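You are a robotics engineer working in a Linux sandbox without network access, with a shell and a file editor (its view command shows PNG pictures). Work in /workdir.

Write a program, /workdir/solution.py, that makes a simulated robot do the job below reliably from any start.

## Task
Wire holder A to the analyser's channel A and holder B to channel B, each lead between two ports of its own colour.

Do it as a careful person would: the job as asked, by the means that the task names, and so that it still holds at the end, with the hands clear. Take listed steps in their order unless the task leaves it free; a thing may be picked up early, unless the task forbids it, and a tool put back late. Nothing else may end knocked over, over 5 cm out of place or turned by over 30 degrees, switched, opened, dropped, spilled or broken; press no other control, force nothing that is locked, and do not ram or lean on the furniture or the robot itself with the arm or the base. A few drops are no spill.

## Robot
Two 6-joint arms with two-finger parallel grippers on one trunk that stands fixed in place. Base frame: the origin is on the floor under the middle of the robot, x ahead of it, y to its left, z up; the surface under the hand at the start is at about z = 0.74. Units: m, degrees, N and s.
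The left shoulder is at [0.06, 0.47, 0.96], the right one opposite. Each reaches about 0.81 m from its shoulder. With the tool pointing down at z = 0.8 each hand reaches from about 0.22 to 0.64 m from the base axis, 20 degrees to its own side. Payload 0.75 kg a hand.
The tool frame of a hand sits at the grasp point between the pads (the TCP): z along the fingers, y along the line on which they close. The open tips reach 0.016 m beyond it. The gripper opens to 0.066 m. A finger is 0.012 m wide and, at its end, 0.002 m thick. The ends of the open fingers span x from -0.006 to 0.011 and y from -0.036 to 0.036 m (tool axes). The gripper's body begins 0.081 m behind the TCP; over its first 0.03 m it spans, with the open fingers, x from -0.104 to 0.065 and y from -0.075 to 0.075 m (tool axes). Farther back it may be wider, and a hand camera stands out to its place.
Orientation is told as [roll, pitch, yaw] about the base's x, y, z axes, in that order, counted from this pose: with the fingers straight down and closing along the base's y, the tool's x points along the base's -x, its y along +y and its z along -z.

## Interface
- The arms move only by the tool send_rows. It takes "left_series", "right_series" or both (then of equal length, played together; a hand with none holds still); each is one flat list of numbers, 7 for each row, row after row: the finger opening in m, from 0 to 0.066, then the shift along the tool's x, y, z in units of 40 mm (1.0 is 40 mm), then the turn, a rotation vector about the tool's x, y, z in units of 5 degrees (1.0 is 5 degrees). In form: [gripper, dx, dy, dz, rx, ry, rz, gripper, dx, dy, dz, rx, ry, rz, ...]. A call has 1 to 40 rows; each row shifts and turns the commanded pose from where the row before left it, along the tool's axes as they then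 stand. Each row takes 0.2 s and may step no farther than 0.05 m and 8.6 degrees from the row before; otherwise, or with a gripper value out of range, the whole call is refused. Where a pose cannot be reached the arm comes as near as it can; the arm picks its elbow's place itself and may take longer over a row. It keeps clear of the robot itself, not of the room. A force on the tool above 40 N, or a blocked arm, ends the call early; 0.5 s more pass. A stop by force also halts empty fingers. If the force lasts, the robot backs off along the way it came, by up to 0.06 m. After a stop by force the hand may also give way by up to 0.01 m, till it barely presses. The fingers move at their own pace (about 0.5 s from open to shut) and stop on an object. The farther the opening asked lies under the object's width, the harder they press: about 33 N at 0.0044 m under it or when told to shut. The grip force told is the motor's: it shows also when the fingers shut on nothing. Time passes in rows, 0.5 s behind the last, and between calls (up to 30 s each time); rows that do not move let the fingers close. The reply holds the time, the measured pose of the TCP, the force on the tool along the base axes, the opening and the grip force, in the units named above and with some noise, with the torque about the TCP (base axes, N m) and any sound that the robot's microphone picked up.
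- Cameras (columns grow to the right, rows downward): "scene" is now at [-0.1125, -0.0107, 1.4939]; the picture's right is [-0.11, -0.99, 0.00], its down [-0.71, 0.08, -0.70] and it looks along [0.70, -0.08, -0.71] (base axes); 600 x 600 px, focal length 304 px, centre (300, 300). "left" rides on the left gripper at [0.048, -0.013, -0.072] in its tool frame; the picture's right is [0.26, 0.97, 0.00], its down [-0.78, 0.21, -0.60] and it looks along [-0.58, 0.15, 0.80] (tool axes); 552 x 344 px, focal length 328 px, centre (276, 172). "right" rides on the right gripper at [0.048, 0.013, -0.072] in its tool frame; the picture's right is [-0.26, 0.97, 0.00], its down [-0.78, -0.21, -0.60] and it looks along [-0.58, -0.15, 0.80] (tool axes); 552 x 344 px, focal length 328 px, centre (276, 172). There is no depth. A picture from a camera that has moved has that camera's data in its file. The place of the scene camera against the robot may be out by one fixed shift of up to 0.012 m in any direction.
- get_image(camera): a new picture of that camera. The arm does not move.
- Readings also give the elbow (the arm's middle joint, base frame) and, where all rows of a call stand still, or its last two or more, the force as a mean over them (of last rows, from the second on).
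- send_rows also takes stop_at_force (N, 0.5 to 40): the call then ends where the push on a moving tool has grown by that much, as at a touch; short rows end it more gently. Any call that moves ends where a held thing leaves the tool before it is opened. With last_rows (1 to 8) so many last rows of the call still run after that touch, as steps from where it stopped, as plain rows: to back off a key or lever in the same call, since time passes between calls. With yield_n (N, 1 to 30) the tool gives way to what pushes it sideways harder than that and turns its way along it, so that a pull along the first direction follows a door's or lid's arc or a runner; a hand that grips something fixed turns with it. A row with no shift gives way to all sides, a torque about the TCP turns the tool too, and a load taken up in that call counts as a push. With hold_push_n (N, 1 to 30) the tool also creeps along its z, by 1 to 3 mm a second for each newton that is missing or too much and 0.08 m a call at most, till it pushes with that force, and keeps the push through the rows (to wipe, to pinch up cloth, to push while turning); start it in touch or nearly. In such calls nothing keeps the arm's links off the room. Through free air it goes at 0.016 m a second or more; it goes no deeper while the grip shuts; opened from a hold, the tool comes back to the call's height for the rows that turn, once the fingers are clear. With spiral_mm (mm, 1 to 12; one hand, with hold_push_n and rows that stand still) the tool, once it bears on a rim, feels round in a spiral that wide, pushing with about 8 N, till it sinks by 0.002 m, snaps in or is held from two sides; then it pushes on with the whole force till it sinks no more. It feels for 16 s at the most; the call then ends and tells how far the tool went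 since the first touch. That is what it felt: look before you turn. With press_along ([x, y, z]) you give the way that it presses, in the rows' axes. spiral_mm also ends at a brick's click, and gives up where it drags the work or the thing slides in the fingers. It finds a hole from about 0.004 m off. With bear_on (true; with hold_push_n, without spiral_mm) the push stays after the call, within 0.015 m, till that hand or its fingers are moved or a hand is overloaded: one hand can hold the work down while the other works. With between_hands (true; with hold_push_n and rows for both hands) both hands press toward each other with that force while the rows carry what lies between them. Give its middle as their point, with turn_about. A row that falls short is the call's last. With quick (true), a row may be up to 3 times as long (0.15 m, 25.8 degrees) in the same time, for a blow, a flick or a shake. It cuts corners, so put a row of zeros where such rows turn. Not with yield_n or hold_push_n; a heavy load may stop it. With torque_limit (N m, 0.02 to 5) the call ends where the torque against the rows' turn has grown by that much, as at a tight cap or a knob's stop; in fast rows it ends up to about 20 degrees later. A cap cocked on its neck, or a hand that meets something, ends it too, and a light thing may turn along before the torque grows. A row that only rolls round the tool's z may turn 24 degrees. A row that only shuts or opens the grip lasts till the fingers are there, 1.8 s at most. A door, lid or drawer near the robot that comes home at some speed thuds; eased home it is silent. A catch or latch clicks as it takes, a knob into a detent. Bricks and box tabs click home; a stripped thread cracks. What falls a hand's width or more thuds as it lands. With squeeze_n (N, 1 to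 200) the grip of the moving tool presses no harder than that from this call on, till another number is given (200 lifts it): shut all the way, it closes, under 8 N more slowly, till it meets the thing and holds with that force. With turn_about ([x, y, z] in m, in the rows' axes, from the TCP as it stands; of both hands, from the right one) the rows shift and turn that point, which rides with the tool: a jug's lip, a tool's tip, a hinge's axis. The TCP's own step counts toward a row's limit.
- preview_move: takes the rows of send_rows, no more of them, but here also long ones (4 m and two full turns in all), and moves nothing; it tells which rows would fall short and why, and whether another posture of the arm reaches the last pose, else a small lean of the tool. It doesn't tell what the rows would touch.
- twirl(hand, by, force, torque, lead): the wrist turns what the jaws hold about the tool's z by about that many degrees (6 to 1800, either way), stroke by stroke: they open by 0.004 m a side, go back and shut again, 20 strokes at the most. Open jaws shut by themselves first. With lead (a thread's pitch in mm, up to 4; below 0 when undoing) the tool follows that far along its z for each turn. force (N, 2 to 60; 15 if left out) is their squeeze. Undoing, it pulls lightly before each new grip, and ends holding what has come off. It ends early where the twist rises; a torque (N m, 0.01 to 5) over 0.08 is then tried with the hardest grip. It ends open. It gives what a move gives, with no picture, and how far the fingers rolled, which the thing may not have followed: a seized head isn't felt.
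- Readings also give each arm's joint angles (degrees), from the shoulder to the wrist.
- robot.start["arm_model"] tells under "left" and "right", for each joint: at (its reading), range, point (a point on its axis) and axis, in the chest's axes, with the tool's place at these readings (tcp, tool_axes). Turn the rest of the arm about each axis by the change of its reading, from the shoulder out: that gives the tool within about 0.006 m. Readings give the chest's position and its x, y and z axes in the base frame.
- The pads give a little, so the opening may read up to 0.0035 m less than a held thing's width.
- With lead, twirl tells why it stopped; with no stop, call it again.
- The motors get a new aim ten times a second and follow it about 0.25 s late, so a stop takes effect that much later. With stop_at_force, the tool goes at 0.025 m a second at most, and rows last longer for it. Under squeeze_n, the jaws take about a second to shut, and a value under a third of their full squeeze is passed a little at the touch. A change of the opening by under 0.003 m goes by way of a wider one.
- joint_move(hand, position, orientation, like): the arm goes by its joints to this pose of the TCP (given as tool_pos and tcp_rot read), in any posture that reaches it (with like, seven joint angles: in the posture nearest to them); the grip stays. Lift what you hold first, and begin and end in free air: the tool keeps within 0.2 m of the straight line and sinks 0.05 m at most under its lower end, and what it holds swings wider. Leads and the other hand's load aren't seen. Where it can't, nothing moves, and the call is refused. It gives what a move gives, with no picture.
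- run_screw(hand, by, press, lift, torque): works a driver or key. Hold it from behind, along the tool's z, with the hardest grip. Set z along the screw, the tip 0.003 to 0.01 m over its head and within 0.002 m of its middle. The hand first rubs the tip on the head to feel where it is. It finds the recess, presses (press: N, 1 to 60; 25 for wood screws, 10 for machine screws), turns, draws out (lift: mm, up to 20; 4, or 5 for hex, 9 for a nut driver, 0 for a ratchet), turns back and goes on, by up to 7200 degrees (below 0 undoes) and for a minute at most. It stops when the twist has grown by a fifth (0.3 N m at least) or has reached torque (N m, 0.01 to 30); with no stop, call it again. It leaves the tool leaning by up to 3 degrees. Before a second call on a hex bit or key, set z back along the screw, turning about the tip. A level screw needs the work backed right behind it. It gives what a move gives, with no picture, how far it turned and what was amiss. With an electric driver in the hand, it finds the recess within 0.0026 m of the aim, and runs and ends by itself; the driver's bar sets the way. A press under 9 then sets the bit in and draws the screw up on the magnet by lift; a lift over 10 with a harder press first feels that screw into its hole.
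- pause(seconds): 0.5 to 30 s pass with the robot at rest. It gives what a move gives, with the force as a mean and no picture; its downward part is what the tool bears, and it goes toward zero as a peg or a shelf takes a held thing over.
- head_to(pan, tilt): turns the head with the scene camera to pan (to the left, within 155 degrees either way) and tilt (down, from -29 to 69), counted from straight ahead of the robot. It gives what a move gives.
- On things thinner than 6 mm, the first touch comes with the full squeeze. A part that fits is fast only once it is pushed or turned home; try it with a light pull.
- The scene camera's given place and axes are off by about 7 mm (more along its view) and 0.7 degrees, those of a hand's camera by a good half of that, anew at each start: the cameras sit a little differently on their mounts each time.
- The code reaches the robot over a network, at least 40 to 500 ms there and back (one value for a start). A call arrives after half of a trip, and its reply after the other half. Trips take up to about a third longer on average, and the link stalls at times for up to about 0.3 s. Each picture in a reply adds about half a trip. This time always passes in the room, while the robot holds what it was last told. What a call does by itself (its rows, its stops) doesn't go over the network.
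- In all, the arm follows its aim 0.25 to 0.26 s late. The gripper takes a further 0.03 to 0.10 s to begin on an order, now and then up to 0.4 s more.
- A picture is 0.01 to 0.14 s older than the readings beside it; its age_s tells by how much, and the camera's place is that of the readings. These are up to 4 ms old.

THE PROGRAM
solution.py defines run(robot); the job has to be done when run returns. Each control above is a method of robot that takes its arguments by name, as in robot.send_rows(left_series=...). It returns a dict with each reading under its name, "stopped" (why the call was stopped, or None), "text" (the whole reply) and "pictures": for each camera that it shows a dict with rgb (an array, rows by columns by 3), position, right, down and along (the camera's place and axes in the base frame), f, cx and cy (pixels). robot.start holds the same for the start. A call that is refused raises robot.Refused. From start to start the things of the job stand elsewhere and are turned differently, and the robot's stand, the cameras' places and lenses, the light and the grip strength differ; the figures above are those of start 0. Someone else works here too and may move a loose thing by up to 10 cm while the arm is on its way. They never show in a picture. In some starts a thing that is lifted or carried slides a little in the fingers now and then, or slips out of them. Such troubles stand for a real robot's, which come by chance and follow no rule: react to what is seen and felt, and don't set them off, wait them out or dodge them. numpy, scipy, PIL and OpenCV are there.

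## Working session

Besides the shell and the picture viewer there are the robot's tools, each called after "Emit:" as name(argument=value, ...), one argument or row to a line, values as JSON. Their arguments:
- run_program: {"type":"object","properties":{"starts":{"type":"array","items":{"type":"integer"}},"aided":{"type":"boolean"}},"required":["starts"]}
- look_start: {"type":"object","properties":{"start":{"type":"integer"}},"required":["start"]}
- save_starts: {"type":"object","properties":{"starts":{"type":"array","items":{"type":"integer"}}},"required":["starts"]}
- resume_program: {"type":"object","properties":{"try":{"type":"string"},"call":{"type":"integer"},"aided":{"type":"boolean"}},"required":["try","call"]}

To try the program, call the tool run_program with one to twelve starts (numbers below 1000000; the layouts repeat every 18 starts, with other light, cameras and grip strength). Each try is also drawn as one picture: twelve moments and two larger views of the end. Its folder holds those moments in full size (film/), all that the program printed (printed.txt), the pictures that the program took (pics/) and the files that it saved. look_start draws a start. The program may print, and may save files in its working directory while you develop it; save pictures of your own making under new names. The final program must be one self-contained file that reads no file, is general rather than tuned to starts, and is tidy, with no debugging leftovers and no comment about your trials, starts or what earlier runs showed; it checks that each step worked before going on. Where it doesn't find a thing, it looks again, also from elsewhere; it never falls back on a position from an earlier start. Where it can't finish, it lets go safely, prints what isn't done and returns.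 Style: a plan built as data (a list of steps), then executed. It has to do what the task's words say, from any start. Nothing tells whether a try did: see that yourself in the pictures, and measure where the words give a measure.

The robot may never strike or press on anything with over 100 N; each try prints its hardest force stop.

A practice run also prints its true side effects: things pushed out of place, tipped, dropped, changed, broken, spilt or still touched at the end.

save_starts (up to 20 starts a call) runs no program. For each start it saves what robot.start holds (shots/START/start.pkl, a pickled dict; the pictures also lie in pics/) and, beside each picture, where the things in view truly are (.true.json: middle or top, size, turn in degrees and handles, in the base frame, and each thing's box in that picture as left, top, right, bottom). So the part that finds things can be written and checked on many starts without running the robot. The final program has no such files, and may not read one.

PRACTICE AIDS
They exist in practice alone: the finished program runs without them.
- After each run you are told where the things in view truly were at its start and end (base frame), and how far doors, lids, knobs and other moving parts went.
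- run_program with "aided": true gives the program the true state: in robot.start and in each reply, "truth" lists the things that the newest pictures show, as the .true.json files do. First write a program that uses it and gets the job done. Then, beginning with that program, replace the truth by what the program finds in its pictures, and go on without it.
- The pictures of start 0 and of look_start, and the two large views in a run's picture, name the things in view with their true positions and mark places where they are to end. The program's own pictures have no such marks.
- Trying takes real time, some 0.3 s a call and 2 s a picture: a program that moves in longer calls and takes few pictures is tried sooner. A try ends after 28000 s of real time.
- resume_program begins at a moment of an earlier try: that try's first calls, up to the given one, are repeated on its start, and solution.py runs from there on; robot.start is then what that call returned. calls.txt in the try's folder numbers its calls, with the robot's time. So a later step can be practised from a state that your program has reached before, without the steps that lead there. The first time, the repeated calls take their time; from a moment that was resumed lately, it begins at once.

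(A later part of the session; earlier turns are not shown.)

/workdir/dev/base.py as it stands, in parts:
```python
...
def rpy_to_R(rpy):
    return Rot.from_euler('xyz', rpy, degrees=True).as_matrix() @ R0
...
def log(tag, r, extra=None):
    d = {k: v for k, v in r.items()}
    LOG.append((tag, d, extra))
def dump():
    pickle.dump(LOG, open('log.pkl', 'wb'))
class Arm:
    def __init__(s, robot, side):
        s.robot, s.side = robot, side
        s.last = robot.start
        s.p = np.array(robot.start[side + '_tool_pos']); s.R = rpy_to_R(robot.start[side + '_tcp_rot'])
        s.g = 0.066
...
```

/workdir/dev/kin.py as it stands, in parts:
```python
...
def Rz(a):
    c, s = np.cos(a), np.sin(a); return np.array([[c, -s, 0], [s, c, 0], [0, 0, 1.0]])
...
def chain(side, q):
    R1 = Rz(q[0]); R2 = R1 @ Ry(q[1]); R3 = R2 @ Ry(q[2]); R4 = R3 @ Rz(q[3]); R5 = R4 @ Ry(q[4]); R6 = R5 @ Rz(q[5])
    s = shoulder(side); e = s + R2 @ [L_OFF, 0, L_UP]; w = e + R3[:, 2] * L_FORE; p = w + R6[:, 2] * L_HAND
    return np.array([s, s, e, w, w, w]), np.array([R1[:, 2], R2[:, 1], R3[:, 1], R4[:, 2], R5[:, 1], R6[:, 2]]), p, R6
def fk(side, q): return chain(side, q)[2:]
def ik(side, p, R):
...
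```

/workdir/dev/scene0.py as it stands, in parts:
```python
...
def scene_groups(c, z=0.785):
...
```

Emit:
run_program(
  starts=[0,1,2,5],
  aided=true,
)

```text
start 0: the program ran to its end; ended at 313 s after 187 calls; force stops 0; side effects: none; picture: runs/004_start0/film.png
truly, at the start (base frame, m): red lead middle [0.338, 0.228, 0.743]; red plug middle [0.364, 0.393, 0.746], turned 29.0 degrees; red plug middle [0.323, 0.061, 0.746], turned 166.0 degrees; black lead middle [0.331, 0.06, 0.743]; black plug middle [0.354, 0.226, 0.746], turned 154.0 degrees; black plug middle [0.297, -0.103, 0.746], turned 166.0 degrees; yellow lead middle [0.416, 0.162, 0.743]; yellow plug middle [0.403, 0.328, 0.746], turned 169.0 degrees; yellow plug middle [0.43, -0.003, 0.746], turned 146.0 degrees; red lead middle [0.44, -0.247, 0.743]; red plug middle [0.414, -0.082, 0.746], turned 131.0 degrees; red plug middle [0.467, -0.412, 0.746], turned 32.0 degrees; black lead middle [0.468, -0.38, 0.743]; black plug middle [0.437, -0.213, 0.746], turned 21.0 degrees; black plug middle [0.536, -0.532, 0.746], turned -166.0 degrees; yellow lead middle [0.328, -0.339, 0.743]
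truly, at the end (base frame, m): red lead middle [0.338, 0.228, 0.743]; red plug middle [0.364, 0.393, 0.746], turned 29.0 degrees; red plug middle [0.323, 0.061, 0.746], turned 166.0 degrees; black lead middle [0.331, 0.06, 0.743]; black plug middle [0.354, 0.226, 0.746], turned 154.0 degrees; black plug middle [0.297, -0.103, 0.746], turned 166.0 degrees; yellow lead middle [0.416, 0.162, 0.743]; yellow plug middle [0.403, 0.328, 0.746], turned 169.0 degrees; yellow plug middle [0.43, -0.003, 0.746], turned 146.0 degrees; red lead middle [0.44, -0.247, 0.743]; red plug middle [0.414, -0.082, 0.746], turned 131.0 degrees; red plug middle [0.467, -0.412, 0.746], turned 32.0 degrees; black lead middle [0.468, -0.38, 0.743]; black plug middle [0.437, -0.213, 0.746], turned 21.0 degrees; black plug middle [0.536, -0.532, 0.746], turned -166.0 degrees; yellow lead middle [0.328, -0.339, 0.743]
61  0.967 ] [  4.3 -15.3  37.6] err [ -0.5  -1.8 -11.3] [4.5, -13.7, 37.2] F [1.2, -1.1, -5.2] w 0.0663 None [] 1.14
cal right t 265.1 cmd [ 0.3721 -0.525   0.9282] [  3.3 -37.   95.1] err [-1.4  4.4 -2.5] [3.3, -38.0, 94.8] F [-5.9, 4.1, -0.7] w 0.0663 None [] 1.24
cal right t 268.9 cmd [ 0.3823 -0.2137  0.8843] [  4.6 -10.4  27.8] err [-0.1 -0.2  1.3] [5.0, -11.0, 27.6] F [-5.6, -5.4, -0.6] w 0.0663 None [] 1.52
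cal right t 271.5 cmd [ 0.3592 -0.3286  0.8688] [  2.9 -14.6  -3.8] err [-0.7  4.  -4.3] [2.7, -13.8, -3.6] F [5.9, 3.6, -1.3] w 0.0663 None [] 1.0
cal right t 273.7 cmd [ 0.3857 -0.2368  0.9028] [ -3.7 -16.6   2.4] err [-1.7  0.1  1.8] [-3.0, -16.9, 2.0] F [-5.8, -5.7, -0.9] w 0.0663 None [] 0.82
cal right t 278.4 cmd [ 0.3897 -0.5218  0.917 ] [  5.  -39.8  98. ] err [-1.7  5.2 -2.1] [5.1, -40.8, 97.8] F [-6.2, 3.8, -0.2] w 0.0663 None [] 1.96
cal right t 282.0 cmd [ 0.3958 -0.1933  0.8837] [-0.4 -6.2 62.2] err [-1.   0.8  1.9] [-0.4, -6.6, 62.3] F [-6.0, -4.5, -0.4] w 0.0663 None [] 1.22
cal right t 286.0 cmd [ 0.3932 -0.5741  0.8977] [ -1.4 -29.6  90.9] err [-0.7  5.6 -3.2] [-1.7, -30.6, 91.1] F [-6.3, 5.1, 0.0] w 0.0663 None [] 1.24
cal right t 289.4 cmd [ 0.3957 -0.2748  0.935 ] [ -1.8 -13.6  72.8] err [-2.2 -0.2  0.9] [-1.8, -14.1, 72.8] F [-6.4, -3.5, -1.4] w 0.0663 None [] 1.06
cal right t 293.5 cmd [ 0.3231 -0.2745  0.8675] [ -1.4 -25.9  -5.4] err [3.5 4.3 4.9] [0.3, -26.6, -6.3] F [0.8, -0.1, 1.7] w 0.0663 None [] 1.16
cal right t 296.1 cmd [ 0.3411 -0.117   0.9305] [ -2.7 -30.7  -6.7] err [ 0.7 -1.4  2. ] [-2.1, -30.9, -7.3] F [-2.6, -7.5, -0.5] w 0.0663 None [] 1.15
cal right t 299.1 cmd [ 0.3873 -0.2064  0.8898] [ -2.2 -18.1 -53.3] err [-0.8  1.6  2.4] [-1.6, -18.1, -53.2] F [-5.8, -6.7, 0.1] w 0.0663 None [] 1.01
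cal right t 303.0 cmd [ 0.4093 -0.1952  0.8234] [  4.  -17.8  20.2] err [1.9 4.4 4.2] [4.6, -18.6, 19.7] F [1.1, 1.7, 2.3] w 0.0663 None [] 1.09
cal right t 306.2 cmd [ 0.3013 -0.3245  0.8297] [ -1.6 -38.2 -27.8] err [ 2.1  3.  -3.5] [-1.3, -38.2, -27.9] F [2.9, 3.4, -4.5] w 0.0663 None [] 0.91
cal right t 309.0 cmd [ 0.4038 -0.1654  0.9039] [ -0.1  -9.4 -36.9] err [-1.7  1.4  2. ] [0.3, -9.4, -36.9] F [-6.2, -6.1, -1.3] w 0.0663 None [] 0.79
up right t 310.4 cmd [ 0.4038 -0.1654  0.9539] [ -0.1  -9.4 -36.9] err [ -2.4   0.5 -15.5] [-1.7, -9.1, -36.6] F [0.1, -0.3, -4.7] w 0.0663 None [] 0.62
park right t 313.4 cmd [ 0.28 -0.47  1.08] [0. 0. 0.] err [-0.8  0.9 -7.1] [0.8, 0.8, -0.2] F [0.3, 1.4, -4.5] w 0.0663 None [] 1.45

start 1: the program ran to its end; ended at 304 s after 187 calls; force stops 0; side effects: none; picture: runs/004_start1/film.png
truly, at the start (base frame, m): red lead middle [0.278, 0.086, 0.743]; red plug middle [0.288, 0.252, 0.746], turned 112.0 degrees; red plug middle [0.267, -0.081, 0.746], turned 156.0 degrees; black lead middle [0.414, 0.073, 0.743]; black plug middle [0.398, 0.239, 0.746], turned 82.0 degrees; black plug middle [0.436, -0.093, 0.746], turned -178.0 degrees; yellow lead middle [0.48, 0.208, 0.743]; yellow plug middle [0.521, 0.368, 0.746], turned 150.0 degrees; yellow plug middle [0.439, 0.047, 0.746], turned 82.0 degrees; red lead middle [0.468, -0.233, 0.743]; red plug middle [0.479, -0.066, 0.746], turned 112.0 degrees; red plug middle [0.457, -0.4, 0.746], turned 156.0 degrees; black lead middle [0.394, -0.275, 0.743]; black plug middle [0.376, -0.109, 0.746], turned 135.0 degrees; black plug middle [0.412, -0.441, 0.746], turned -176.0 degrees; yellow lead middle [0.333, -0.331, 0.743]
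truly, at the end (base frame, m): red lead middle [0.278, 0.086, 0.743]; red plug middle [0.288, 0.252, 0.746], turned 112.0 degrees; red plug middle [0.267, -0.081, 0.746], turned 156.0 degrees; black lead middle [0.414, 0.073, 0.743]; black plug middle [0.398, 0.239, 0.746], turned 82.0 degrees; black plug middle [0.436, -0.093, 0.746], turned -178.0 degrees; yellow lead middle [0.48, 0.208, 0.743]; yellow plug middle [0.521, 0.368, 0.746], turned 150.0 degrees; yellow plug middle [0.439, 0.047, 0.746], turned 82.0 degrees; red lead middle [0.468, -0.233, 0.743]; red plug middle [0.479, -0.066, 0.746], turned 112.0 degrees; red plug middle [0.457, -0.4, 0.746], turned 156.0 degrees; black lead middle [0.394, -0.275, 0.743]; black plug middle [0.376, -0.109, 0.746], turned 135.0 degrees; black plug middle [0.412, -0.441, 0.746], turned -176.0 degrees; yellow lead middle [0.333, -0.331, 0.743]
.6 cmd [ 0.3938 -0.1943  0.967 ] [  4.3 -15.3  37.6] err [ -2.   -2.7 -11.2] [4.5, -13.7, 37.2] F [-0.3, -1.2, -3.3] w 0.066 None [] 1.29
cal right t 257.1 cmd [ 0.3615 -0.523   0.9282] [  3.3 -37.   95.1] err [-3.5  3.1 -2.3] [2.9, -37.9, 95.1] F [-5.1, 3.9, 0.3] w 0.066 None [] 1.91
cal right t 260.9 cmd [ 0.3687 -0.2119  0.8843] [  4.6 -10.4  27.8] err [-1.7 -2.5  2.1] [4.9, -11.3, 27.6] F [-4.8, -4.4, 0.4] w 0.066 None [] 1.34
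cal right t 263.4 cmd [ 0.3485 -0.3266  0.8688] [  2.9 -14.6  -3.8] err [-1.4  1.7 -4.6] [3.3, -14.1, -3.8] F [4.8, 3.2, -2.0] w 0.066 None [] 1.01
cal right t 265.6 cmd [ 0.3722 -0.235   0.9028] [ -3.7 -16.6   2.4] err [-0.7 -2.   2.6] [-3.1, -17.0, 2.0] F [-4.8, -5.3, -0.3] w 0.066 None [] 0.85
cal right t 270.2 cmd [ 0.3791 -0.5198  0.917 ] [  5.  -39.8  98. ] err [-2.1  2.9 -2.5] [4.3, -41.3, 98.3] F [-5.4, 4.2, 0.0] w 0.066 None [] 1.91
cal right t 273.7 cmd [ 0.3823 -0.1915  0.8837] [-0.4 -6.2 62.2] err [-2.2 -2.2  2.9] [-0.5, -7.2, 62.0] F [-5.6, -5.6, 0.5] w 0.066 None [] 1.14
cal right t 277.4 cmd [ 0.3826 -0.5721  0.8977] [ -1.4 -29.6  90.9] err [-2.1  5.3 -2.9] [-1.8, -30.9, 91.0] F [-5.0, 4.5, -0.4] w 0.066 None [] 1.2
cal right t 280.8 cmd [ 0.3822 -0.273   0.935 ] [ -1.8 -13.6  72.8] err [-2.3 -1.8  1.7] [-2.1, -14.6, 72.9] F [-5.6, -4.2, -2.2] w 0.066 None [] 1.02
cal right t 284.8 cmd [ 0.3125 -0.2725  0.8675] [ -1.4 -25.9  -5.4] err [2.  3.4 5.6] [0.1, -26.9, -6.2] F [0.9, 0.5, 2.2] w 0.066 None [] 1.65
cal right t 287.3 cmd [ 0.3276 -0.1152  0.9305] [ -2.7 -30.7  -6.7] err [-0.1 -2.4  3.2] [-1.9, -31.0, -7.4] F [-3.0, -6.8, -0.7] w 0.066 None [] 0.81
cal right t 290.2 cmd [ 0.3767 -0.2044  0.8898] [ -2.2 -18.1 -53.3] err [-1.5 -0.4  3.8] [-1.5, -17.9, -53.4] F [-2.9, -4.3, 1.0] w 0.066 None [] 0.9
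cal right t 293.9 cmd [ 0.3957 -0.1934  0.8234] [  4.  -17.8  20.2] err [1.  3.5 4.4] [4.1, -18.7, 19.9] F [0.2, 1.8, 2.5] w 0.066 None [] 1.29
cal right t 297.0 cmd [ 0.2907 -0.3225  0.8297] [ -1.6 -38.2 -27.8] err [ 1.5  2.5 -1.1] [-1.0, -38.5, -28.3] F [3.7, 3.9, -4.2] w 0.066 None [] 1.11
cal right t 299.9 cmd [ 0.3902 -0.1636  0.9039] [ -0.1  -9.4 -36.9] err [-2.1  0.1  3.1] [0.7, -9.3, -37.3] F [-5.8, -6.5, -1.6] w 0.066 None [] 0.78
up right t 301.2 cmd [ 0.3902 -0.1636  0.9539] [ -0.1  -9.4 -36.9] err [ -3.   -1.3 -13.8] [-1.4, -9.1, -37.0] F [-0.1, -0.5, -4.5] w 0.066 None [] 0.46
park right t 303.9 cmd [ 0.28 -0.47  1.08] [0. 0. 0.] err [-2.4 -0.6 -7.5] [1.2, 0.5, 0.0] F [0.7, 0.6, -3.8] w 0.066 None [] 1.26

start 2: the program ran to its end; ended at 286 s after 187 calls; force stops 0; side effects: none; picture: runs/004_start2/film.png
truly, at the start (base frame, m): red lead middle [0.331, 0.062, 0.743]; red plug middle [0.316, 0.228, 0.746], turned 121.0 degrees; red plug middle [0.347, -0.104, 0.746], turned 165.0 degrees; black lead middle [0.42, 0.085, 0.743]; black plug middle [0.437, 0.251, 0.746], turned 123.0 degrees; black plug middle [0.403, -0.081, 0.746], turned 172.0 degrees; yellow lead middle [0.497, 0.014, 0.743]; yellow plug middle [0.517, 0.179, 0.746], turned 158.0 degrees; yellow plug middle [0.478, -0.151, 0.746], turned 135.0 degrees; red lead middle [0.381, -0.373, 0.743]; red plug middle [0.334, -0.213, 0.746], turned 134.0 degrees; red plug middle [0.428, -0.534, 0.746], turned 175.0 degrees; black lead middle [0.475, -0.406, 0.743]; black plug middle [0.484, -0.239, 0.746], turned 128.0 degrees; black plug middle [0.466, -0.572, 0.746], turned 165.0 degrees; yellow lead middle [0.435, -0.502, 0.743]
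truly, at the end (base frame, m): red lead middle [0.331, 0.062, 0.743]; red plug middle [0.316, 0.228, 0.746], turned 121.0 degrees; red plug middle [0.347, -0.104, 0.746], turned 165.0 degrees; black lead middle [0.42, 0.085, 0.743]; black plug middle [0.437, 0.251, 0.746], turned 123.0 degrees; black plug middle [0.403, -0.081, 0.746], turned 172.0 degrees; yellow lead middle [0.497, 0.014, 0.743]; yellow plug middle [0.517, 0.179, 0.746], turned 158.0 degrees; yellow plug middle [0.478, -0.151, 0.746], turned 135.0 degrees; red lead middle [0.381, -0.373, 0.743]; red plug middle [0.334, -0.213, 0.746], turned 134.0 degrees; red plug middle [0.428, -0.534, 0.746], turned 175.0 degrees; black lead middle [0.475, -0.406, 0.743]; black plug middle [0.484, -0.239, 0.746], turned 128.0 degrees; black plug middle [0.466, -0.572, 0.746], turned 165.0 degrees; yellow lead middle [0.435, -0.502, 0.743]
 228.6 cmd [ 0.4963 -0.3579  0.8074] [ -3.6 -24.3  12.5] err [2.6 1.1 5.8] [-3.2, -24.7, 12.1] F [1.1, 0.1, 3.9] w 0.0661 None [] 1.28
cal right t 233.2 cmd [ 0.4588 -0.3347  0.9066] [ -4.9 -32.8 -93.2] err [-1.8  0.1  2.9] [-4.6, -32.5, -93.1] F [-9.1, -4.0, -1.0] w 0.0661 None [] 2.26
cal right t 237.7 cmd [ 0.5019 -0.3245  0.8782] [ -3.4 -25.   11.4] err [-1.4  1.  -9.7] [-3.6, -23.8, 11.5] F [7.1, 4.5, -2.9] w 0.0661 None [] 1.95
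cal right t 241.5 cmd [ 0.4285 -0.6541  0.9283] [-2.9 -2.1 91.1] err [ 1.   4.7 -2.7] [-3.3, -3.1, 91.4] F [-6.6, 5.2, -0.5] w 0.0661 None [] 1.35
cal right t 244.8 cmd [ 0.4208 -0.3188  0.8912] [-0.8 -9.5 69.7] err [-2.3 -1.2  2. ] [-0.6, -9.4, 69.8] F [-6.4, -2.2, 0.2] w 0.0661 None [] 1.51
cal right t 248.0 cmd [ 0.5095 -0.5031  1.0105] [ 0.7 -6.9 10.1] err [-0.6  1.7 -0.8] [1.6, -7.1, 10.4] F [-10.2, 1.7, -2.8] w 0.0661 None [] 1.38
cal right t 250.7 cmd [ 0.4411 -0.3     0.8961] [ -1.5 -11.4  -4.5] err [3.2 1.5 8.1] [-0.9, -12.0, -4.7] F [1.2, 0.4, 3.0] w 0.0661 None [] 1.04
cal right t 253.5 cmd [ 0.4084 -0.5162  0.8794] [ -0.5 -22.7  24.1] err [ 2.   2.9 -2.3] [0.6, -22.5, 23.8] F [6.1, -0.1, -2.3] w 0.0661 None [] 1.02
cal right t 258.4 cmd [ 0.4505 -0.1991  0.8885] [  2.5 -33.  -96.8] err [-0.1 -1.9  3.7] [2.7, -32.9, -96.8] F [-9.5, -8.8, -0.2] w 0.0661 None [] 1.8
cal right t 264.6 cmd [ 0.4533 -0.5725  0.8753] [  2.4 -21.   64.7] err [0.7 3.8 0.8] [2.6, -21.8, 64.7] F [-6.5, 4.7, 0.1] w 0.0661 None [] 2.17
cal right t 268.1 cmd [ 0.4715 -0.2796  0.8844] [-2.4 -9.7 -5. ] err [-3.7  0.   1.6] [-2.3, -9.8, -5.3] F [-6.5, -4.3, 0.3] w 0.0661 None [] 1.11
cal right t 271.5 cmd [ 0.438  -0.3957  0.857 ] [  0.8 -44.4 -64.3] err [1.8 2.1 3.6] [2.3, -43.7, -65.3] F [-0.1, -0.4, 2.0] w 0.0661 None [] 1.18
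cal right t 274.8 cmd [ 0.4685 -0.2786  0.9807] [  0.6  -0.5 -17.4] err [-3.2  0.6  3.3] [1.1, -0.7, -17.3] F [-8.0, -4.2, -2.9] w 0.0661 None [] 1.56
cal right t 277.0 cmd [ 0.4895 -0.4111  0.9703] [ -2.1 -16.2  -7.6] err [ -0.7   5.9 -10.3] [-1.9, -15.0, -7.9] F [9.0, 2.0, 1.0] w 0.0661 None [] 0.65
cal right t 281.4 cmd [ 0.4286 -0.378   0.8951] [  4.  -21.9  94.5] err [-1.2 -0.1  3.7] [3.3, -22.4, 94.5] F [-7.1, 0.7, -0.3] w 0.0661 None [] 1.76
up right t 282.6 cmd [ 0.4286 -0.378   0.9451] [  4.  -21.9  94.5] err [-3.3  1.1 -9.8] [5.3, -22.6, 94.0] F [-0.8, 0.6, -4.7] w 0.0661 None [] 0.5
park right t 285.9 cmd [ 0.28 -0.47  1.08] [0. 0. 0.] err [ 1.1  0.3 -4.6] [1.0, 0.8, 0.5] F [1.0, 0.1, -4.4] w 0.0661 None [] 1.45

start 5: the program ran to its end; ended at 288 s after 187 calls; force stops 0; side effects: none; picture: runs/004_start5/film.png
truly, at the start (base frame, m): red lead middle [0.32, 0.055, 0.743]; red plug middle [0.324, 0.221, 0.746], turned 114.0 degrees; red plug middle [0.316, -0.112, 0.746], turned 158.0 degrees; black lead middle [0.454, 0.158, 0.743]; black plug middle [0.437, 0.321, 0.746], turned 2.0 degrees; black plug middle [0.481, -0.005, 0.746], turned 169.0 degrees; yellow lead middle [0.45, 0.146, 0.744]; yellow plug middle [0.501, 0.303, 0.746], turned 168.0 degrees; yellow plug middle [0.395, -0.01, 0.746], turned -18.0 degrees; red lead middle [0.373, -0.433, 0.743]; red plug middle [0.367, -0.266, 0.746], turned 171.0 degrees; red plug middle [0.379, -0.6, 0.746], turned 159.0 degrees; black lead middle [0.442, -0.443, 0.743]; black plug middle [0.43, -0.276, 0.746], turned 133.0 degrees; black plug middle [0.453, -0.61, 0.746], turned -178.0 degrees; yellow lead middle [0.365, -0.295, 0.745]
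truly, at the end (base frame, m): red lead middle [0.32, 0.055, 0.743]; red plug middle [0.324, 0.221, 0.746], turned 114.0 degrees; red plug middle [0.316, -0.112, 0.746], turned 158.0 degrees; black lead middle [0.454, 0.158, 0.743]; black plug middle [0.437, 0.321, 0.746], turned 2.0 degrees; black plug middle [0.481, -0.005, 0.746], turned 169.0 degrees; yellow lead middle [0.45, 0.146, 0.744]; yellow plug middle [0.501, 0.303, 0.746], turned 168.0 degrees; yellow plug middle [0.395, -0.01, 0.746], turned -18.0 degrees; red lead middle [0.373, -0.433, 0.743]; red plug middle [0.367, -0.266, 0.746], turned 171.0 degrees; red plug middle [0.379, -0.6, 0.746], turned 159.0 degrees; black lead middle [0.442, -0.443, 0.743]; black plug middle [0.43, -0.276, 0.746], turned 133.0 degrees; black plug middle [0.453, -0.61, 0.746], turned -178.0 degrees; yellow lead middle [0.365, -0.295, 0.745]
30.6 cmd [ 0.314  -0.3479  0.8659] [  3.2 -30.9  47.3] err [ 0.4  2.1 -0.3] [4.3, -30.6, 47.0] F [6.5, -0.3, -1.6] w 0.066 None [] 0.98
cal right t 235.7 cmd [ 0.3491 -0.3684  0.9837] [  2.   -7.3 -78.5] err [-1.3 -0.4  1.4] [2.5, -6.6, -77.9] F [-5.4, -1.8, -2.8] w 0.066 None [] 1.62
cal right t 241.9 cmd [ 0.3489 -0.3235  0.8622] [ -0.7 -36.4  85.1] err [-1.7  0.9  2.2] [-1.2, -36.8, 85.3] F [-6.5, 0.2, 0.8] w 0.066 None [] 2.63
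cal right t 244.6 cmd [ 0.3591 -0.5408  0.8984] [-0.6 -7.  86.3] err [-1.4  3.6 -9.7] [0.3, -8.4, 86.2] F [-1.1, 1.3, -3.2] w 0.066 None [] 1.2
cal right t 247.1 cmd [ 0.4239 -0.3511  0.8683] [  0.4 -26.2  51.3] err [ 0.7 -1.1  3.5] [0.6, -26.9, 51.7] F [-2.5, -1.3, 3.5] w 0.066 None [] 1.01
cal right t 249.6 cmd [ 0.366  -0.55    0.9001] [-3.6 -9.2 87.1] err [ -2.4   4.7 -10.9] [-2.2, -10.6, 86.9] F [1.6, 0.8, -6.0] w 0.066 None [] 1.18
cal right t 252.8 cmd [ 0.3786 -0.2426  0.9283] [-1.2 -2.3 58.6] err [-0.8 -2.2  2. ] [-1.1, -3.0, 58.5] F [-6.2, -4.0, -0.8] w 0.066 None [] 1.03
cal right t 258.5 cmd [ 0.3865 -0.262   0.9444] [  0.7 -23.1 -92.2] err [-2.4 -0.2  1.9] [1.2, -22.6, -91.8] F [-6.3, -4.2, -1.6] w 0.066 None [] 2.24
cal right t 261.6 cmd [ 0.3177 -0.1534  0.9053] [  1.5 -26.  -30.5] err [ 0.9 -2.3 -7.9] [0.3, -26.5, -30.4] F [5.3, 7.4, -2.0] w 0.066 None [] 1.18
cal right t 266.0 cmd [ 0.3957 -0.4812  0.9345] [-4.  -6.8 70.7] err [-2.2  1.8 -1.7] [-4.0, -7.4, 70.6] F [-6.4, 1.7, -1.6] w 0.066 None [] 1.39
cal right t 269.7 cmd [ 0.3218 -0.1412  0.8167] [ -3.  -33.8  -3.5] err [ 1.8 -2.   1.9] [-2.3, -34.1, -3.8] F [-1.3, -5.7, 1.6] w 0.066 None [] 1.2
cal right t 273.0 cmd [ 0.3859 -0.3361  0.9031] [  1.4  -0.7 -59.9] err [ -4.8   0.  -10.8] [0.1, -0.1, -59.6] F [0.5, 1.3, -5.4] w 0.066 None [] 1.27
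cal right t 278.7 cmd [ 0.3757 -0.3354  0.9337] [  4.  -25.5  88. ] err [-2.1  0.3  1.7] [3.6, -26.1, 88.3] F [-6.2, -0.3, -0.8] w 0.066 None [] 2.41
cal right t 281.0 cmd [ 0.3974 -0.4566  0.8539] [  1.7 -29.   65.4] err [2.7 1.9 3.6] [1.5, -29.7, 65.9] F [-0.4, -0.6, 3.8] w 0.066 None [] 0.73
cal right t 283.6 cmd [ 0.3847 -0.2784  0.8957] [ -3.4 -21.1  68.1] err [-3.7 -1.6 -6.3] [-2.2, -21.0, 67.8] F [-0.7, -1.1, -2.8] w 0.066 None [] 1.02
up right t 284.7 cmd [ 0.3847 -0.2784  0.9457] [ -3.4 -21.1  68.1] err [ -1.3  -0.9 -10.1] [-2.2, -20.5, 67.5] F [1.6, -0.2, -5.2] w 0.066 None [] 0.48
park right t 287.5 cmd [ 0.28 -0.47  1.08] [0. 0. 0.] err [ 2.5 -0.6 -8.6] [1.0, 0.9, 0.6] F [1.5, 1.0, -5.1] w 0.066 None [] 1.19
```

```bash
cd /workdir; cat > dev/discs0.py <<'EOF'
import sys,pickle,glob; sys.path.insert(0,'dev')
from base import *; from kin import *
import cv2
from scipy import ndimage as ndi
exec(open('dev/scene0.py').read())
def sample(img, pts):
    pts=np.asarray(pts,np.float32); sh=pts.shape[:-1]
    p=pts.reshape(1,-1,2)
    return cv2.remap(img,p[...,0],p[...,1],cv2.INTER_LINEAR,borderMode=cv2.BORDER_REPLICATE).reshape(*sh,-1)
def discs(rgb):
    im=rgb.astype(np.float32); r,g,b=cv2.GaussianBlur(im,(0,0),0.7).transpose(2,0,1); grey=(r+g+b)/3
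    loc=ndi.maximum_filter(grey,25)
    out=[]
    for k,m in enumerate([(r>1.5*g)&(r>1.5*b)&(r>45),(grey<0.5*loc)&(np.maximum(r,g)<1.4*b+6),(g>1.4*b)&(r>1.4*b)&(r<1.5*g)&(r>60)]):
        cs,_=cv2.findContours(m.astype(np.uint8),cv2.RETR_EXTERNAL,cv2.CHAIN_APPROX_NONE)
        for c in cs:
            if len(c)<30 or len(c)>400: continue
            (u,v),(a,bb),th=cv2.fitEllipse(c)
            if min(a,bb)<7 or max(a,bb)>110 or abs(cv2.contourArea(c)/(np.pi*a*bb/4)-1)>0.04: continue
            t=np.linspace(0,2*np.pi,32,endpoint=False); Q=Rz(np.radians(th))[:2,:2]
            P=np.stack([a/2*np.cos(t),bb/2*np.sin(t)],1)@Q.T+[u,v]; N=np.stack([np.cos(t)/a,np.sin(t)/bb],1)@Q.T; N/=np.linalg.norm(N,axis=1)[:,None]
            if P.min()<5 or P[:,0].max()>546 or P[:,1].max()>338: continue
            s=np.linspace(-3,3.5,27); prof=sample(im,P[:,None]+N[:,None]*s[None,:,None])
            ci=np.median(prof[:,0],0); co=np.median(prof[:,-1],0); d=co-ci
            if co.mean()<1.15*ci.mean() or co.min()<0.7*co.max(): continue
            w=(prof-ci)@d/(d@d)
            good=(abs(w[:,0])<0.25)&(abs(w[:,-1]-1)<0.25)
            if good.mean()<0.85: continue
            w=(w-w[:,:1])/(w[:,-1:]-w[:,:1])
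            e=s[-1]-np.trapezoid(w,s,axis=1)
            E=(P+N*e[:,None])[good]
            (u,v),(a,bb),th=cv2.fitEllipse(E.astype(np.float32))
            Q=Rz(np.radians(th))[:2,:2]; z=(E-[u,v])@Q/[a/2,bb/2]; res=(np.linalg.norm(z,axis=1)-1)*min(a,bb)/2
            if res.std()>0.3: continue
            out.append(dict(k=k,uv=np.array([u,v]),E=E,size=max(a,bb)))
    return out
def camRT(c): return np.stack([c['right'],c['down'],c['along']],1), np.array(c['position'])
def proj(c,P):
    R,t=camRT(c); x=(np.asarray(P)-t)@R; return x[...,:2]/x[...,2:]*c['f']+[c['cx'],c['cy']]
if __name__=='__main__':
  np.set_printoptions(precision=4,suppress=True,linewidth=200)
  for run in sorted(glob.glob('runs/004_*')):
    L=pickle.load(open(run+'/log.pkl','rb')); data=[]; last=None
    for t,r,e in L:
        if e: last=(r,e)
        if t=='pic':
            nm=list(r['pictures'])[0]; c=r['pictures'][nm]
            if nm=='scene': G=scene_groups(c); continue
            ports=np.array([[g+d*0.04*(k-1) for k in range(3)] for g,d in G]); uv=proj(c,ports)
            D=discs(c['rgb']); best=[]
            for d in D:
                for gi in range(4):
                    sh=d['uv']-uv[gi,d['k']]
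                    if np.linalg.norm(sh)>60: continue
                    m=[]
                    for d2 in D:
                        dd=np.linalg.norm(uv[:,d2['k']]+sh-d2['uv'],axis=1)
                        if dd.min()<15: m.append((dd.argmin(),d2))
                    if len(m)>len(best): best=m
            if len(best)>=2:
                data.append(dict(side=nm,cam={k:v for k,v in c.items() if k!='rgb'},obs=[(gi,d['k'],d['uv'],d['E']) for gi,d in best],r={k:v for k,v in last[0].items() if k!='pictures'},cmd=last[1]))
    print(run,len(data),sum(len(d['obs']) for d in data)); print(np.array([np.r_[g,np.degrees(np.arctan2(d[0],-d[1]))] for g,d in G]))
    pickle.dump((G,data),open(run+'/discs.pkl','wb'))
EOF
python3 dev/discs0.py
cat > dev/ba0.py <<'EOF'
import sys,pickle,glob; sys.path.insert(0,'dev')
from discs0 import *
from scipy.optimize import least_squares
np.set_printoptions(precision=2,suppress=True,linewidth=200)
# mount
for side in ['left','right']:
    M=[];T=[]
    for run in sorted(glob.glob('runs/004_*')):
        G,data=pickle.load(open(run+'/discs.pkl','rb'))
        m=[];tt=[]
        for d in data:
            if d['side']!=side: continue
            Rt=rpy_to_R(d['r'][side+'_tcp_rot']); p=np.array(d['r'][side+'_tool_pos']); R,t=camRT(d['cam'])
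            m.append(Rt.T@R); tt.append(Rt.T@(t-p))
        print(side,np.mean(tt,0)*1000,np.std(tt,0)*1000,np.degrees(Rot.from_matrix(np.array(m)).mean().as_rotvec())); M+=m;T+=tt
    print(repr(np.mean(T,0)*1000),(Rot.from_matrix(np.array(M)).mean().as_matrix()).round(5).tolist())
EOF
python3 dev/ba0.py
```

```text
runs/004_start0 85 292
[[ 0.5168  0.1945  0.785  -0.8578]
 [ 0.5141 -0.0122  0.785  -0.3803]
 [ 0.5129 -0.1837  0.785  -0.4725]
 [ 0.5106 -0.3898  0.785   0.0302]]
runs/004_start1 89 287
[[ 0.4986  0.194   0.785   0.2768]
 [ 0.4984 -0.0111  0.785   0.7257]
 [ 0.4994 -0.1819  0.785   0.5292]
 [ 0.5    -0.3878  0.785   0.3721]]
runs/004_start2 80 243
[[ 0.5763  0.0762  0.785  -0.054 ]
 [ 0.5774 -0.1318  0.785   0.8391]
 [ 0.578  -0.3049  0.785   0.8009]
 [ 0.5797 -0.5142  0.785   0.3307]]
runs/004_start5 79 273
[[ 0.5096  0.1406  0.785   0.4551]
 [ 0.5086 -0.0664  0.785  -0.2773]
 [ 0.5077 -0.2374  0.785  -0.8567]
 [ 0.5065 -0.4433  0.785  -0.3007]]
left [ 48.43 -13.05 -72.63] [0.2  0.17 0.17] [-31.1  -24.04  72.44]
left [ 48.35 -13.   -72.59] [0.18 0.17 0.19] [-31.11 -23.99  72.4 ]
left [ 47.43 -12.31 -71.41] [0.2  0.16 0.18] [-31.2  -24.08  72.47]
left [ 48.19 -13.04 -72.49] [0.17 0.18 0.18] [-31.09 -23.91  72.46]
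array([ 48.1 , -12.85, -72.28]) [[0.25574, -0.77576, -0.57689], [0.96675, 0.20557, 0.15213], [0.00058, -0.59661, 0.80253]]
right [ 47.39  12.87 -72.55] [0.28 0.56 0.27] [-25.63 -33.42 100.8 ]
right [ 47.64  12.9  -72.49] [0.21 0.47 0.22] [-25.63 -33.37 100.79]
right [ 48.89  12.48 -72.92] [0.39 0.51 0.24] [-25.73 -33.46 100.82]
right [ 47.88  13.24 -72.57] [0.36 0.4  0.19] [-25.64 -33.29 100.85]
array([ 47.92,  12.87, -72.62]) [[-0.25637, -0.77574, -0.57663], [0.96658, -0.20553, -0.15325], [0.00037, -0.59665, 0.8025]]
```

```bash
cd /workdir; cat > dev/ba1.py <<'EOF'
import sys,pickle,glob; sys.path.insert(0,'dev')
from discs0 import *
from scipy.optimize import least_squares
np.set_printoptions(precision=2,suppress=True,linewidth=200)
MR={'left':np.array([[0.25574,-0.77576,-0.57689],[0.96675,0.20557,0.15213],[0.00058,-0.59661,0.80253]])}
MR['left']=Rot.from_matrix(np.array([[0.2562,-0.7757,-0.5767],[0.9666,0.2055,0.1528],[0.0,-0.5966,0.8025]])).as_matrix()
MR['right']=np.diag([1,-1,1])@MR['left']@np.diag([-1,1,1])
MT={'left':np.array([0.048,-0.013,-0.0726]),'right':np.array([0.048,0.013,-0.0726])}
def q_of(side,c):
    R,t=camRT(c); Rt=Rot.from_matrix(R).as_matrix()@MR[side].T
    return ik(side,t-Rt@MT[side],Rt)
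def gtorque(side,q):
    P,A,p,R=chain(side,q)
    ms=[(0.8,(P[1]+P[2])/2,1),(0.7,(P[2]+P[3])/2,2),(0.6,P[3]+R[:,2]*0.1,5)]
    return np.array([sum(np.cross(c-P[j],[0,0,-9.81*m])@A[j] for m,c,l in ms if l>=j) for j in range(6)])
def resid_img(Rc,tc,d,gp,sp,rad):
    out=[]
    for gi,k,uv,E in d['obs']:
        g=gp[gi]; e=np.array([np.sin(g[3]),-np.cos(g[3]),0]); n=np.array([np.cos(g[3]),np.sin(g[3]),0]); c=g[:3]+e*sp*(k-1)
        E=E[::3]
        r=np.c_[(E-[275.5,171.5])/327.7,np.ones(len(E))]@Rc.T
        s=((c-tc)@n)/(r@n); X=tc+r*s[:,None]-c
        a=X@e; b=X[:,2]; rr=np.hypot(a,b)
        # px per metre along the radial direction
        u=(np.outer(a/rr,e)+np.outer(b/rr,[0,0,1]))@Rc; tq=(np.outer(-b/rr,e)+np.outer(a/rr,[0,0,1]))@Rc; x=(X+c-tc)@Rc
        J=lambda w:(w[:,:2]-x[:,:2]/x[:,2:]*w[:,2:])/x[:,2:]*327.7
        ju,jt=J(u),J(tq); out.append((rr-rad)*abs(ju[:,0]*jt[:,1]-ju[:,1]*jt[:,0])/np.linalg.norm(jt,axis=1))
    return np.concatenate(out)
def cen_res(Rc,tc,d,gp,sp):
    out=[]
    for gi,k,uv,E in d['obs']:
        g=gp[gi]; e=np.array([np.sin(g[3]),-np.cos(g[3]),0]); x=(g[:3]+e*sp*(k-1)-tc)@Rc
        out.append(x[:2]/x[2]*327.7+[275.5,171.5]-uv)
    return np.concatenate(out)
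def cam_of(side,d,x,mode):
    q=d['q']+x[:6]
    if mode>=1: q=q+np.r_[0,x[12:17]]*d['tau']
    if mode>=2: q=q+x[17:23]*d['sg']
    p,R=fk(side,q)
    return R@Rot.from_rotvec(x[9:12]).as_matrix()@MR[side], p+R@(MT[side]+x[6:9])
def load(run):
    G,data=pickle.load(open(run+'/discs.pkl','rb')); prev=None
    for d in data:
        d['q']=q_of(d['side'],d['cam']); d['tau']=gtorque(d['side'],d['q']); d['qc']=ik(d['side'],d['cmd']['p'],d['cmd']['R'])
        d['sg']=np.clip((d['qc']-d['q'])/np.radians([.15,.8,.5,.3,.3,.2]),-1,1)
    return G,data
if __name__=='__main__':
 for run in sorted(glob.glob('runs/004_*')):
  G,data=load(run)
  for side in ['left','right']:
    D=[d for d in data if d['side']==side]
    for mode in [0,1,2]:
        g0=np.array([np.r_[g,0] for g,_ in G])
        def f(x,edge):
            gp=g0+x[23:39].reshape(4,4); out=[]
            for d in D:
                Rc,tc=cam_of(side,d,x,mode)
                out.append(resid_img(Rc,tc,d,gp,0.04+x[39],0.012+x[40]) if edge else cen_res(Rc,tc,d,gp,0.04+x[39]))
            return np.concatenate(out+[x[:6]/0.1,x[6:9]/0.003,x[9:12]/0.007,x[12:]/0.05])
        s=least_squares(f,np.zeros(41),args=(False,),loss='soft_l1',x_scale=0.01)
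        x=s.x; r=s.fun[:-41]
        print(run[-6:],side,mode,'rms %.2f med %.2f'%(r.std(),np.median(abs(r))),'off',np.degrees(x[:6]),'mt',x[6:9]*1000,'mr',np.degrees(x[9:12]),'comp',np.degrees(x[12:17]),'bl',np.degrees(x[17:23]),'sp %.1f'%(40+x[39]*1000),'z',(g0[:,2]+x[25:39:4])*1000)
EOF
time python3 dev/ba1.py
```

```text
start0 left 0 rms 0.20 med 0.12 off [-0.5   0.05  0.25  1.46 -2.1  -4.15] mt [-2.09  0.36  0.15] mr [-0.14 -0.5  -0.01] comp [ 0. -0.  0.  0.  0.] bl [ 0.  0. -0. -0. -0.  0.] sp 40.0 z [783.88 783.87 783.88 785.  ]
start0 left 1 rms 0.19 med 0.12 off [-0.47  0.1   0.15  1.46 -2.12 -4.15] mt [-2.16  0.39  0.11] mr [-0.14 -0.51 -0.01] comp [-0.    0.04 -0.01 -0.05  0.  ] bl [ 0.  0. -0.  0.  0. -0.] sp 40.0 z [783.72 783.6  783.55 785.  ]
start0 left 2 rms 0.19 med 0.12 off [-0.48  0.14  0.11  1.46 -2.11 -4.15] mt [-2.17  0.41  0.07] mr [-0.14 -0.51 -0.02] comp [-0.01  0.05 -0.   -0.07 -0.  ] bl [-0.    0.    0.01 -0.01  0.01 -0.01] sp 40.0 z [783.73 783.62 783.59 785.  ]
start0 right 0 rms 0.15 med 0.10 off [ 0.02  0.2   0.13 -0.5   1.41 -2.65] mt [-0.   -3.05  3.22] mr [0.05 0.35 0.02] comp [0. 0. 0. 0. 0.] bl [-0.  0. -0. -0. -0.  0.] sp 40.0 z [779.42 782.89 783.27 783.73]
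start0 right 1 rms 0.14 med 0.09 off [ 0.04  0.    0.17 -0.51  1.44 -2.64] mt [-0.06 -3.02  2.74] mr [0.05 0.37 0.02] comp [ 0.01 -0.01 -0.26 -0.16 -0.  ] bl [ 0. -0.  0.  0.  0.  0.] sp 40.0 z [781.46 784.74 784.96 785.27]
start0 right 2 rms 0.12 med 0.08 off [ 0.05 -0.06  0.17 -0.51  1.45 -2.64] mt [-0.07 -2.96  2.68] mr [0.06 0.36 0.02] comp [ 0.01 -0.   -0.23 -0.18  0.  ] bl [-0.   -0.02  0.   -0.01  0.    0.01] sp 40.0 z [781.9  785.34 785.45 785.64]
start1 left 0 rms 0.24 med 0.15 off [ 1.23  0.27  0.16 -4.29 -0.22  3.2 ] mt [-7.87 -1.73  3.77] mr [-0.11 -0.29  0.05] comp [ 0.  0.  0. -0. -0.] bl [ 0. -0. -0.  0.  0. -0.] sp 40.1 z [780.95 780.5  780.75 785.  ]
start1 left 1 rms 0.21 med 0.12 off [ 1.21  0.54 -0.01 -4.32 -0.17  3.21] mt [-7.66 -1.62  3.6 ] mr [-0.08 -0.35  0.04] comp [-0.03 -0.   -0.12 -0.15  0.  ] bl [ 0. -0. -0.  0.  0. -0.] sp 40.1 z [781.1  780.95 781.42 785.  ]
start1 left 2 rms 0.20 med 0.12 off [ 1.21  0.47  0.02 -4.32 -0.18  3.22] mt [-7.72 -1.7   3.63] mr [-0.08 -0.33  0.05] comp [-0.02 -0.   -0.13 -0.14 -0.  ] bl [-0.    0.01  0.   -0.01 -0.01  0.01] sp 40.1 z [781.34 781.19 781.73 785.  ]
start1 right 0 rms 6.44 med 0.26 off [ 0.07  0.05  0.33  1.41 -4.72  2.13] mt [-4.52 -2.07  4.04] mr [-0.67 -0.41  0.02] comp [ 0.  0. -0. -0.  0.] bl [ 0.  0.  0.  0.  0. -0.] sp 40.0 z [786.86 783.72 784.19 784.58]
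start1 right 1 rms 6.40 med 0.15 off [ 0.16 -0.19  0.4   1.35 -4.52  2.18] mt [-4.11 -2.14  2.23] mr [-0.63 -0.37  0.03] comp [-0.   -0.08 -0.25 -0.78  0.  ] bl [-0. -0.  0. -0. -0.  0.] sp 40.1 z [791.32 788.04 788.19 788.48]
start1 right 2 rms 6.40 med 0.17 off [ 0.17 -0.27  0.44  1.35 -4.54  2.19] mt [-4.09 -2.01  2.33] mr [-0.61 -0.36  0.02] comp [ 0.   -0.07 -0.27 -0.8  -0.  ] bl [ 0.    0.02  0.01 -0.    0.    0.01] sp 40.1 z [791.1  787.96 788.12 788.56]
start2 left 0 rms 0.17 med 0.12 off [-0.75  0.07 -0.18  1.63 -1.99 -1.54] mt [ 5.26  1.22 -9.43] mr [ 0.    0.51 -0.04] comp [-0.  0.  0.  0.  0.] bl [-0.  0. -0.  0. -0.  0.] sp 39.9 z [786.54 786.83 786.92 785.  ]
start2 left 1 rms 0.17 med 0.11 off [-0.74  0.32 -0.39  1.62 -2.04 -1.54] mt [ 5.42  1.11 -8.66] mr [-0.02  0.46 -0.03] comp [-0.02  0.07  0.2   0.08 -0.  ] bl [ 0. -0.  0.  0.  0.  0.] sp 39.9 z [784.5  784.63 784.61 785.  ]
start2 left 2 rms 0.16 med 0.10 off [-0.73  0.39 -0.44  1.62 -2.05 -1.54] mt [ 5.42  1.02 -8.47] mr [-0.03  0.46 -0.03] comp [-0.02  0.08  0.29  0.19  0.  ] bl [-0.    0.    0.01 -0.01  0.02  0.01] sp 39.9 z [784.06 784.17 784.09 785.  ]
start2 right 0 rms 0.20 med 0.12 off [-0.68  0.01  0.24  0.21 -1.03 -1.47] mt [ 0.95 -0.34  0.11] mr [0.24 0.19 0.  ] comp [ 0. -0. -0.  0.  0.] bl [ 0.  0.  0.  0.  0. -0.] sp 40.0 z [785.   783.6  784.54 784.59]
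start2 right 1 rms 0.19 med 0.11 off [-0.64 -0.53  0.43  0.21 -1.01 -1.48] mt [ 0.91 -0.3  -0.47] mr [0.26 0.18 0.  ] comp [ 0.03  0.   -0.31 -0.18  0.  ] bl [ 0. -0. -0.  0.  0.  0.] sp 40.0 z [785.   787.24 787.67 787.69]
start2 right 2 rms 0.16 med 0.09 off [-0.62 -0.64  0.46  0.19 -0.99 -1.48] mt [ 0.96 -0.58 -0.64] mr [0.22 0.15 0.01] comp [ 0.03  0.01 -0.38 -0.24  0.  ] bl [-0.01  0.01  0.   -0.01  0.01 -0.01] sp 39.9 z [785.   787.96 788.45 788.56]
start5 left 0 rms 0.18 med 0.11 off [ 0.79  0.24  0.07 -2.49 -0.35 -2.27] mt [ 3.95  1.25 -8.56] mr [-0.19  0.11 -0.04] comp [-0. -0.  0.  0. -0.] bl [-0.  0. -0.  0.  0. -0.] sp 40.0 z [781.11 780.75 780.56 785.  ]
start5 left 1 rms 0.17 med 0.09 off [ 0.78  0.31  0.05 -2.49 -0.31 -2.26] mt [ 4.08  1.44 -8.79] mr [-0.16  0.11 -0.04] comp [-0.01 -0.02 -0.03 -0.15  0.  ] bl [-0.  0. -0. -0. -0. -0.] sp 40.0 z [781.37 781.08 780.98 785.  ]
start5 left 2 rms 0.16 med 0.10 off [ 0.78  0.35 -0.01 -2.49 -0.33 -2.27] mt [ 4.09  1.4  -8.51] mr [-0.16  0.1  -0.04] comp [-0.01  0.01  0.02 -0.12 -0.  ] bl [-0.   -0.    0.   -0.02 -0.01  0.01] sp 40.0 z [780.94 780.68 780.58 785.  ]
start5 right 0 rms 0.17 med 0.10 off [ 0.6   0.35  0.37 -1.86  0.42 -0.23] mt [ 0.22 -0.28 -5.22] mr [-0.2  -0.24  0.  ] comp [-0. -0. -0. -0.  0.] bl [ 0.  0. -0. -0. -0. -0.] sp 40.0 z [785.   782.14 781.69 781.35]
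start5 right 1 rms 0.16 med 0.10 off [ 0.58  0.48  0.33 -1.86  0.42 -0.24] mt [ 0.33 -0.26 -4.99] mr [-0.2  -0.25  0.  ] comp [-0.01 -0.01  0.13  0.04  0.  ] bl [ 0. -0.  0. -0.  0. -0.] sp 40.0 z [785.   781.39 780.98 780.68]
start5 right 2 rms 0.16 med 0.10 off [ 0.58  0.45  0.35 -1.87  0.43 -0.23] mt [ 0.33 -0.19 -4.99] mr [-0.18 -0.26  0.  ] comp [-0.01 -0.01  0.19  0.04 -0.  ] bl [ 0.   -0.01  0.   -0.01  0.01 -0.  ] sp 40.0 z [785.   781.45 781.05 780.76]
real	1m17.520s
user	1m52.910s
sys	0m0.129s
```

```bash
cd /workdir; cat > dev/ba2.py <<'EOF'
from ba1 import *
def solve(run,side,edge=True):
    G,data=load(run); D=[d for d in data if d['side']==side]; g0=np.array([np.r_[g[:2],0.784,0] for g,_ in G])
    def f(x,edge):
        gp=g0+np.c_[x[12:24].reshape(4,3)[:,:2],np.zeros(4),x[12:24].reshape(4,3)[:,2]]; out=[]
        for d in D:
            Rc,tc=cam_of(side,d,x,0)
            out.append(resid_img(Rc,tc,d,gp,0.04,0.012+x[24]) if edge else cen_res(Rc,tc,d,gp,0.04))
        return np.concatenate(out+[x[:6]/0.1,x[6:9]/0.005,x[9:12]/0.007,x[12:]/0.05])
    s=least_squares(f,np.zeros(25),args=(False,),loss='cauchy',x_scale=0.01)
    s=least_squares(f,s.x,args=(True,),loss='cauchy',x_scale=0.01,max_nfev=8)
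    x=s.x; r=s.fun[:-25]; gp=g0+np.c_[x[12:24].reshape(4,3)[:,:2],np.zeros(4),x[12:24].reshape(4,3)[:,2]]
    print(run[-6:],side,'med %.3f'%np.median(abs(r)),np.degrees(x[:6]),x[6:9]*1000,np.degrees(x[9:12]),'rad %.2f'%(12+x[24]*1000)); print((gp[:,[0,1,3]]*[1000,1000,57.3]).ravel())
    return x[:12],gp
if __name__=='__main__':
    out={}
    for st in [0,1,2,5]:
        for side in ['left','right']: out[st,side]=solve(f'runs/004_start{st}',side)
    pickle.dump(out,open('dev/cal4.pkl','wb'))
    G,data=load('runs/004_start0')
    for side in ['left','right']:
        A=[];b=[]
        for d in data:
            if d['side']==side:
                Rt=rpy_to_R(d['r'][side+'_tcp_rot']); A.append(np.c_[Rt,np.eye(3)]); b.append(d['cam']['position']-d['r'][side+'_tool_pos'])
        A=np.vstack(A);b=np.concatenate(b); x=np.linalg.lstsq(A,b)[0]; print(x*1000,(A@x-b).std()*1000)
EOF
cd /workdir; PYTHONPATH=dev python3 dev/ba2.py
cat > dev/rect0.py <<'EOF'
from ba1 import *
from PIL import Image, ImageDraw
cal=pickle.load(open('dev/cal4.pkl','rb'))
def rect(c,side,x,o,ex,ey,w,h,res):
    Rc,tc=cam_of(side,{'q':q_of(side,c)},x,0)
    a,b=np.meshgrid((np.arange(w)-w/2)*res,(np.arange(h)-h/2)*res)
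    X=(o+a[...,None]*ex+b[...,None]*ey-tc)@Rc
    uv=(X[...,:2]/X[...,2:]*327.7+[275.5,171.5]).astype(np.float32)
    return cv2.remap(c['rgb'],uv[...,0],uv[...,1],cv2.INTER_CUBIC)
if __name__=='__main__':
    L=pickle.load(open('runs/003_start0/log.pkl','rb')); P=[r['pictures']['left'] for t,r,e in L if t=='pic' and 'left' in r['pictures']]
    x,gp=cal[0,'left']; ims=[]
    for i,o in [(0,[.403,.328,.746]),(5,[.364,.393,.746]),(0,[.364,.393,.746]),(5,[.403,.328,.746])]:
        im=rect(P[i],'left',x,np.array(o),np.array([0,-1,0]),np.array([-1,0,0]),800,400,1e-4); im[::100,::4]=255; im[::4,::100]=255; ims.append(im)
    for i,g in [(1,0),(4,1)]:
        im=rect(P[i],'left',x,gp[g,:3],np.array([0,-1,0]),np.array([0,0,-1]),800,800,2e-4); im[::50,::4]=255; im[::4,::50]=255; ims.append(im)
    Image.fromarray(np.vstack([np.hstack(ims[k:k+2]) for k in (0,2,4)])).save('/tmp/a.png')
EOF
PYTHONPATH=dev python3 dev/rect0.py
```

```text
Traceback (most recent call last):
  File "/workdir/dev/ba2.py", line 1, in <module>
    from ba1 import *
  File "/workdir/dev/ba1.py", line 2, in <module>
    from discs0 import *
  File "/workdir/dev/discs0.py", line 3, in <module>
    import cv2
ModuleNotFoundError: No module named 'cv2'
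Traceback (most recent call last):
  File "/workdir/dev/rect0.py", line 1, in <module>
    from ba1 import *
  File "/workdir/dev/ba1.py", line 2, in <module>
    from discs0 import *
  File "/workdir/dev/discs0.py", line 3, in <module>
    import cv2
ModuleNotFoundError: No module named 'cv2'
```

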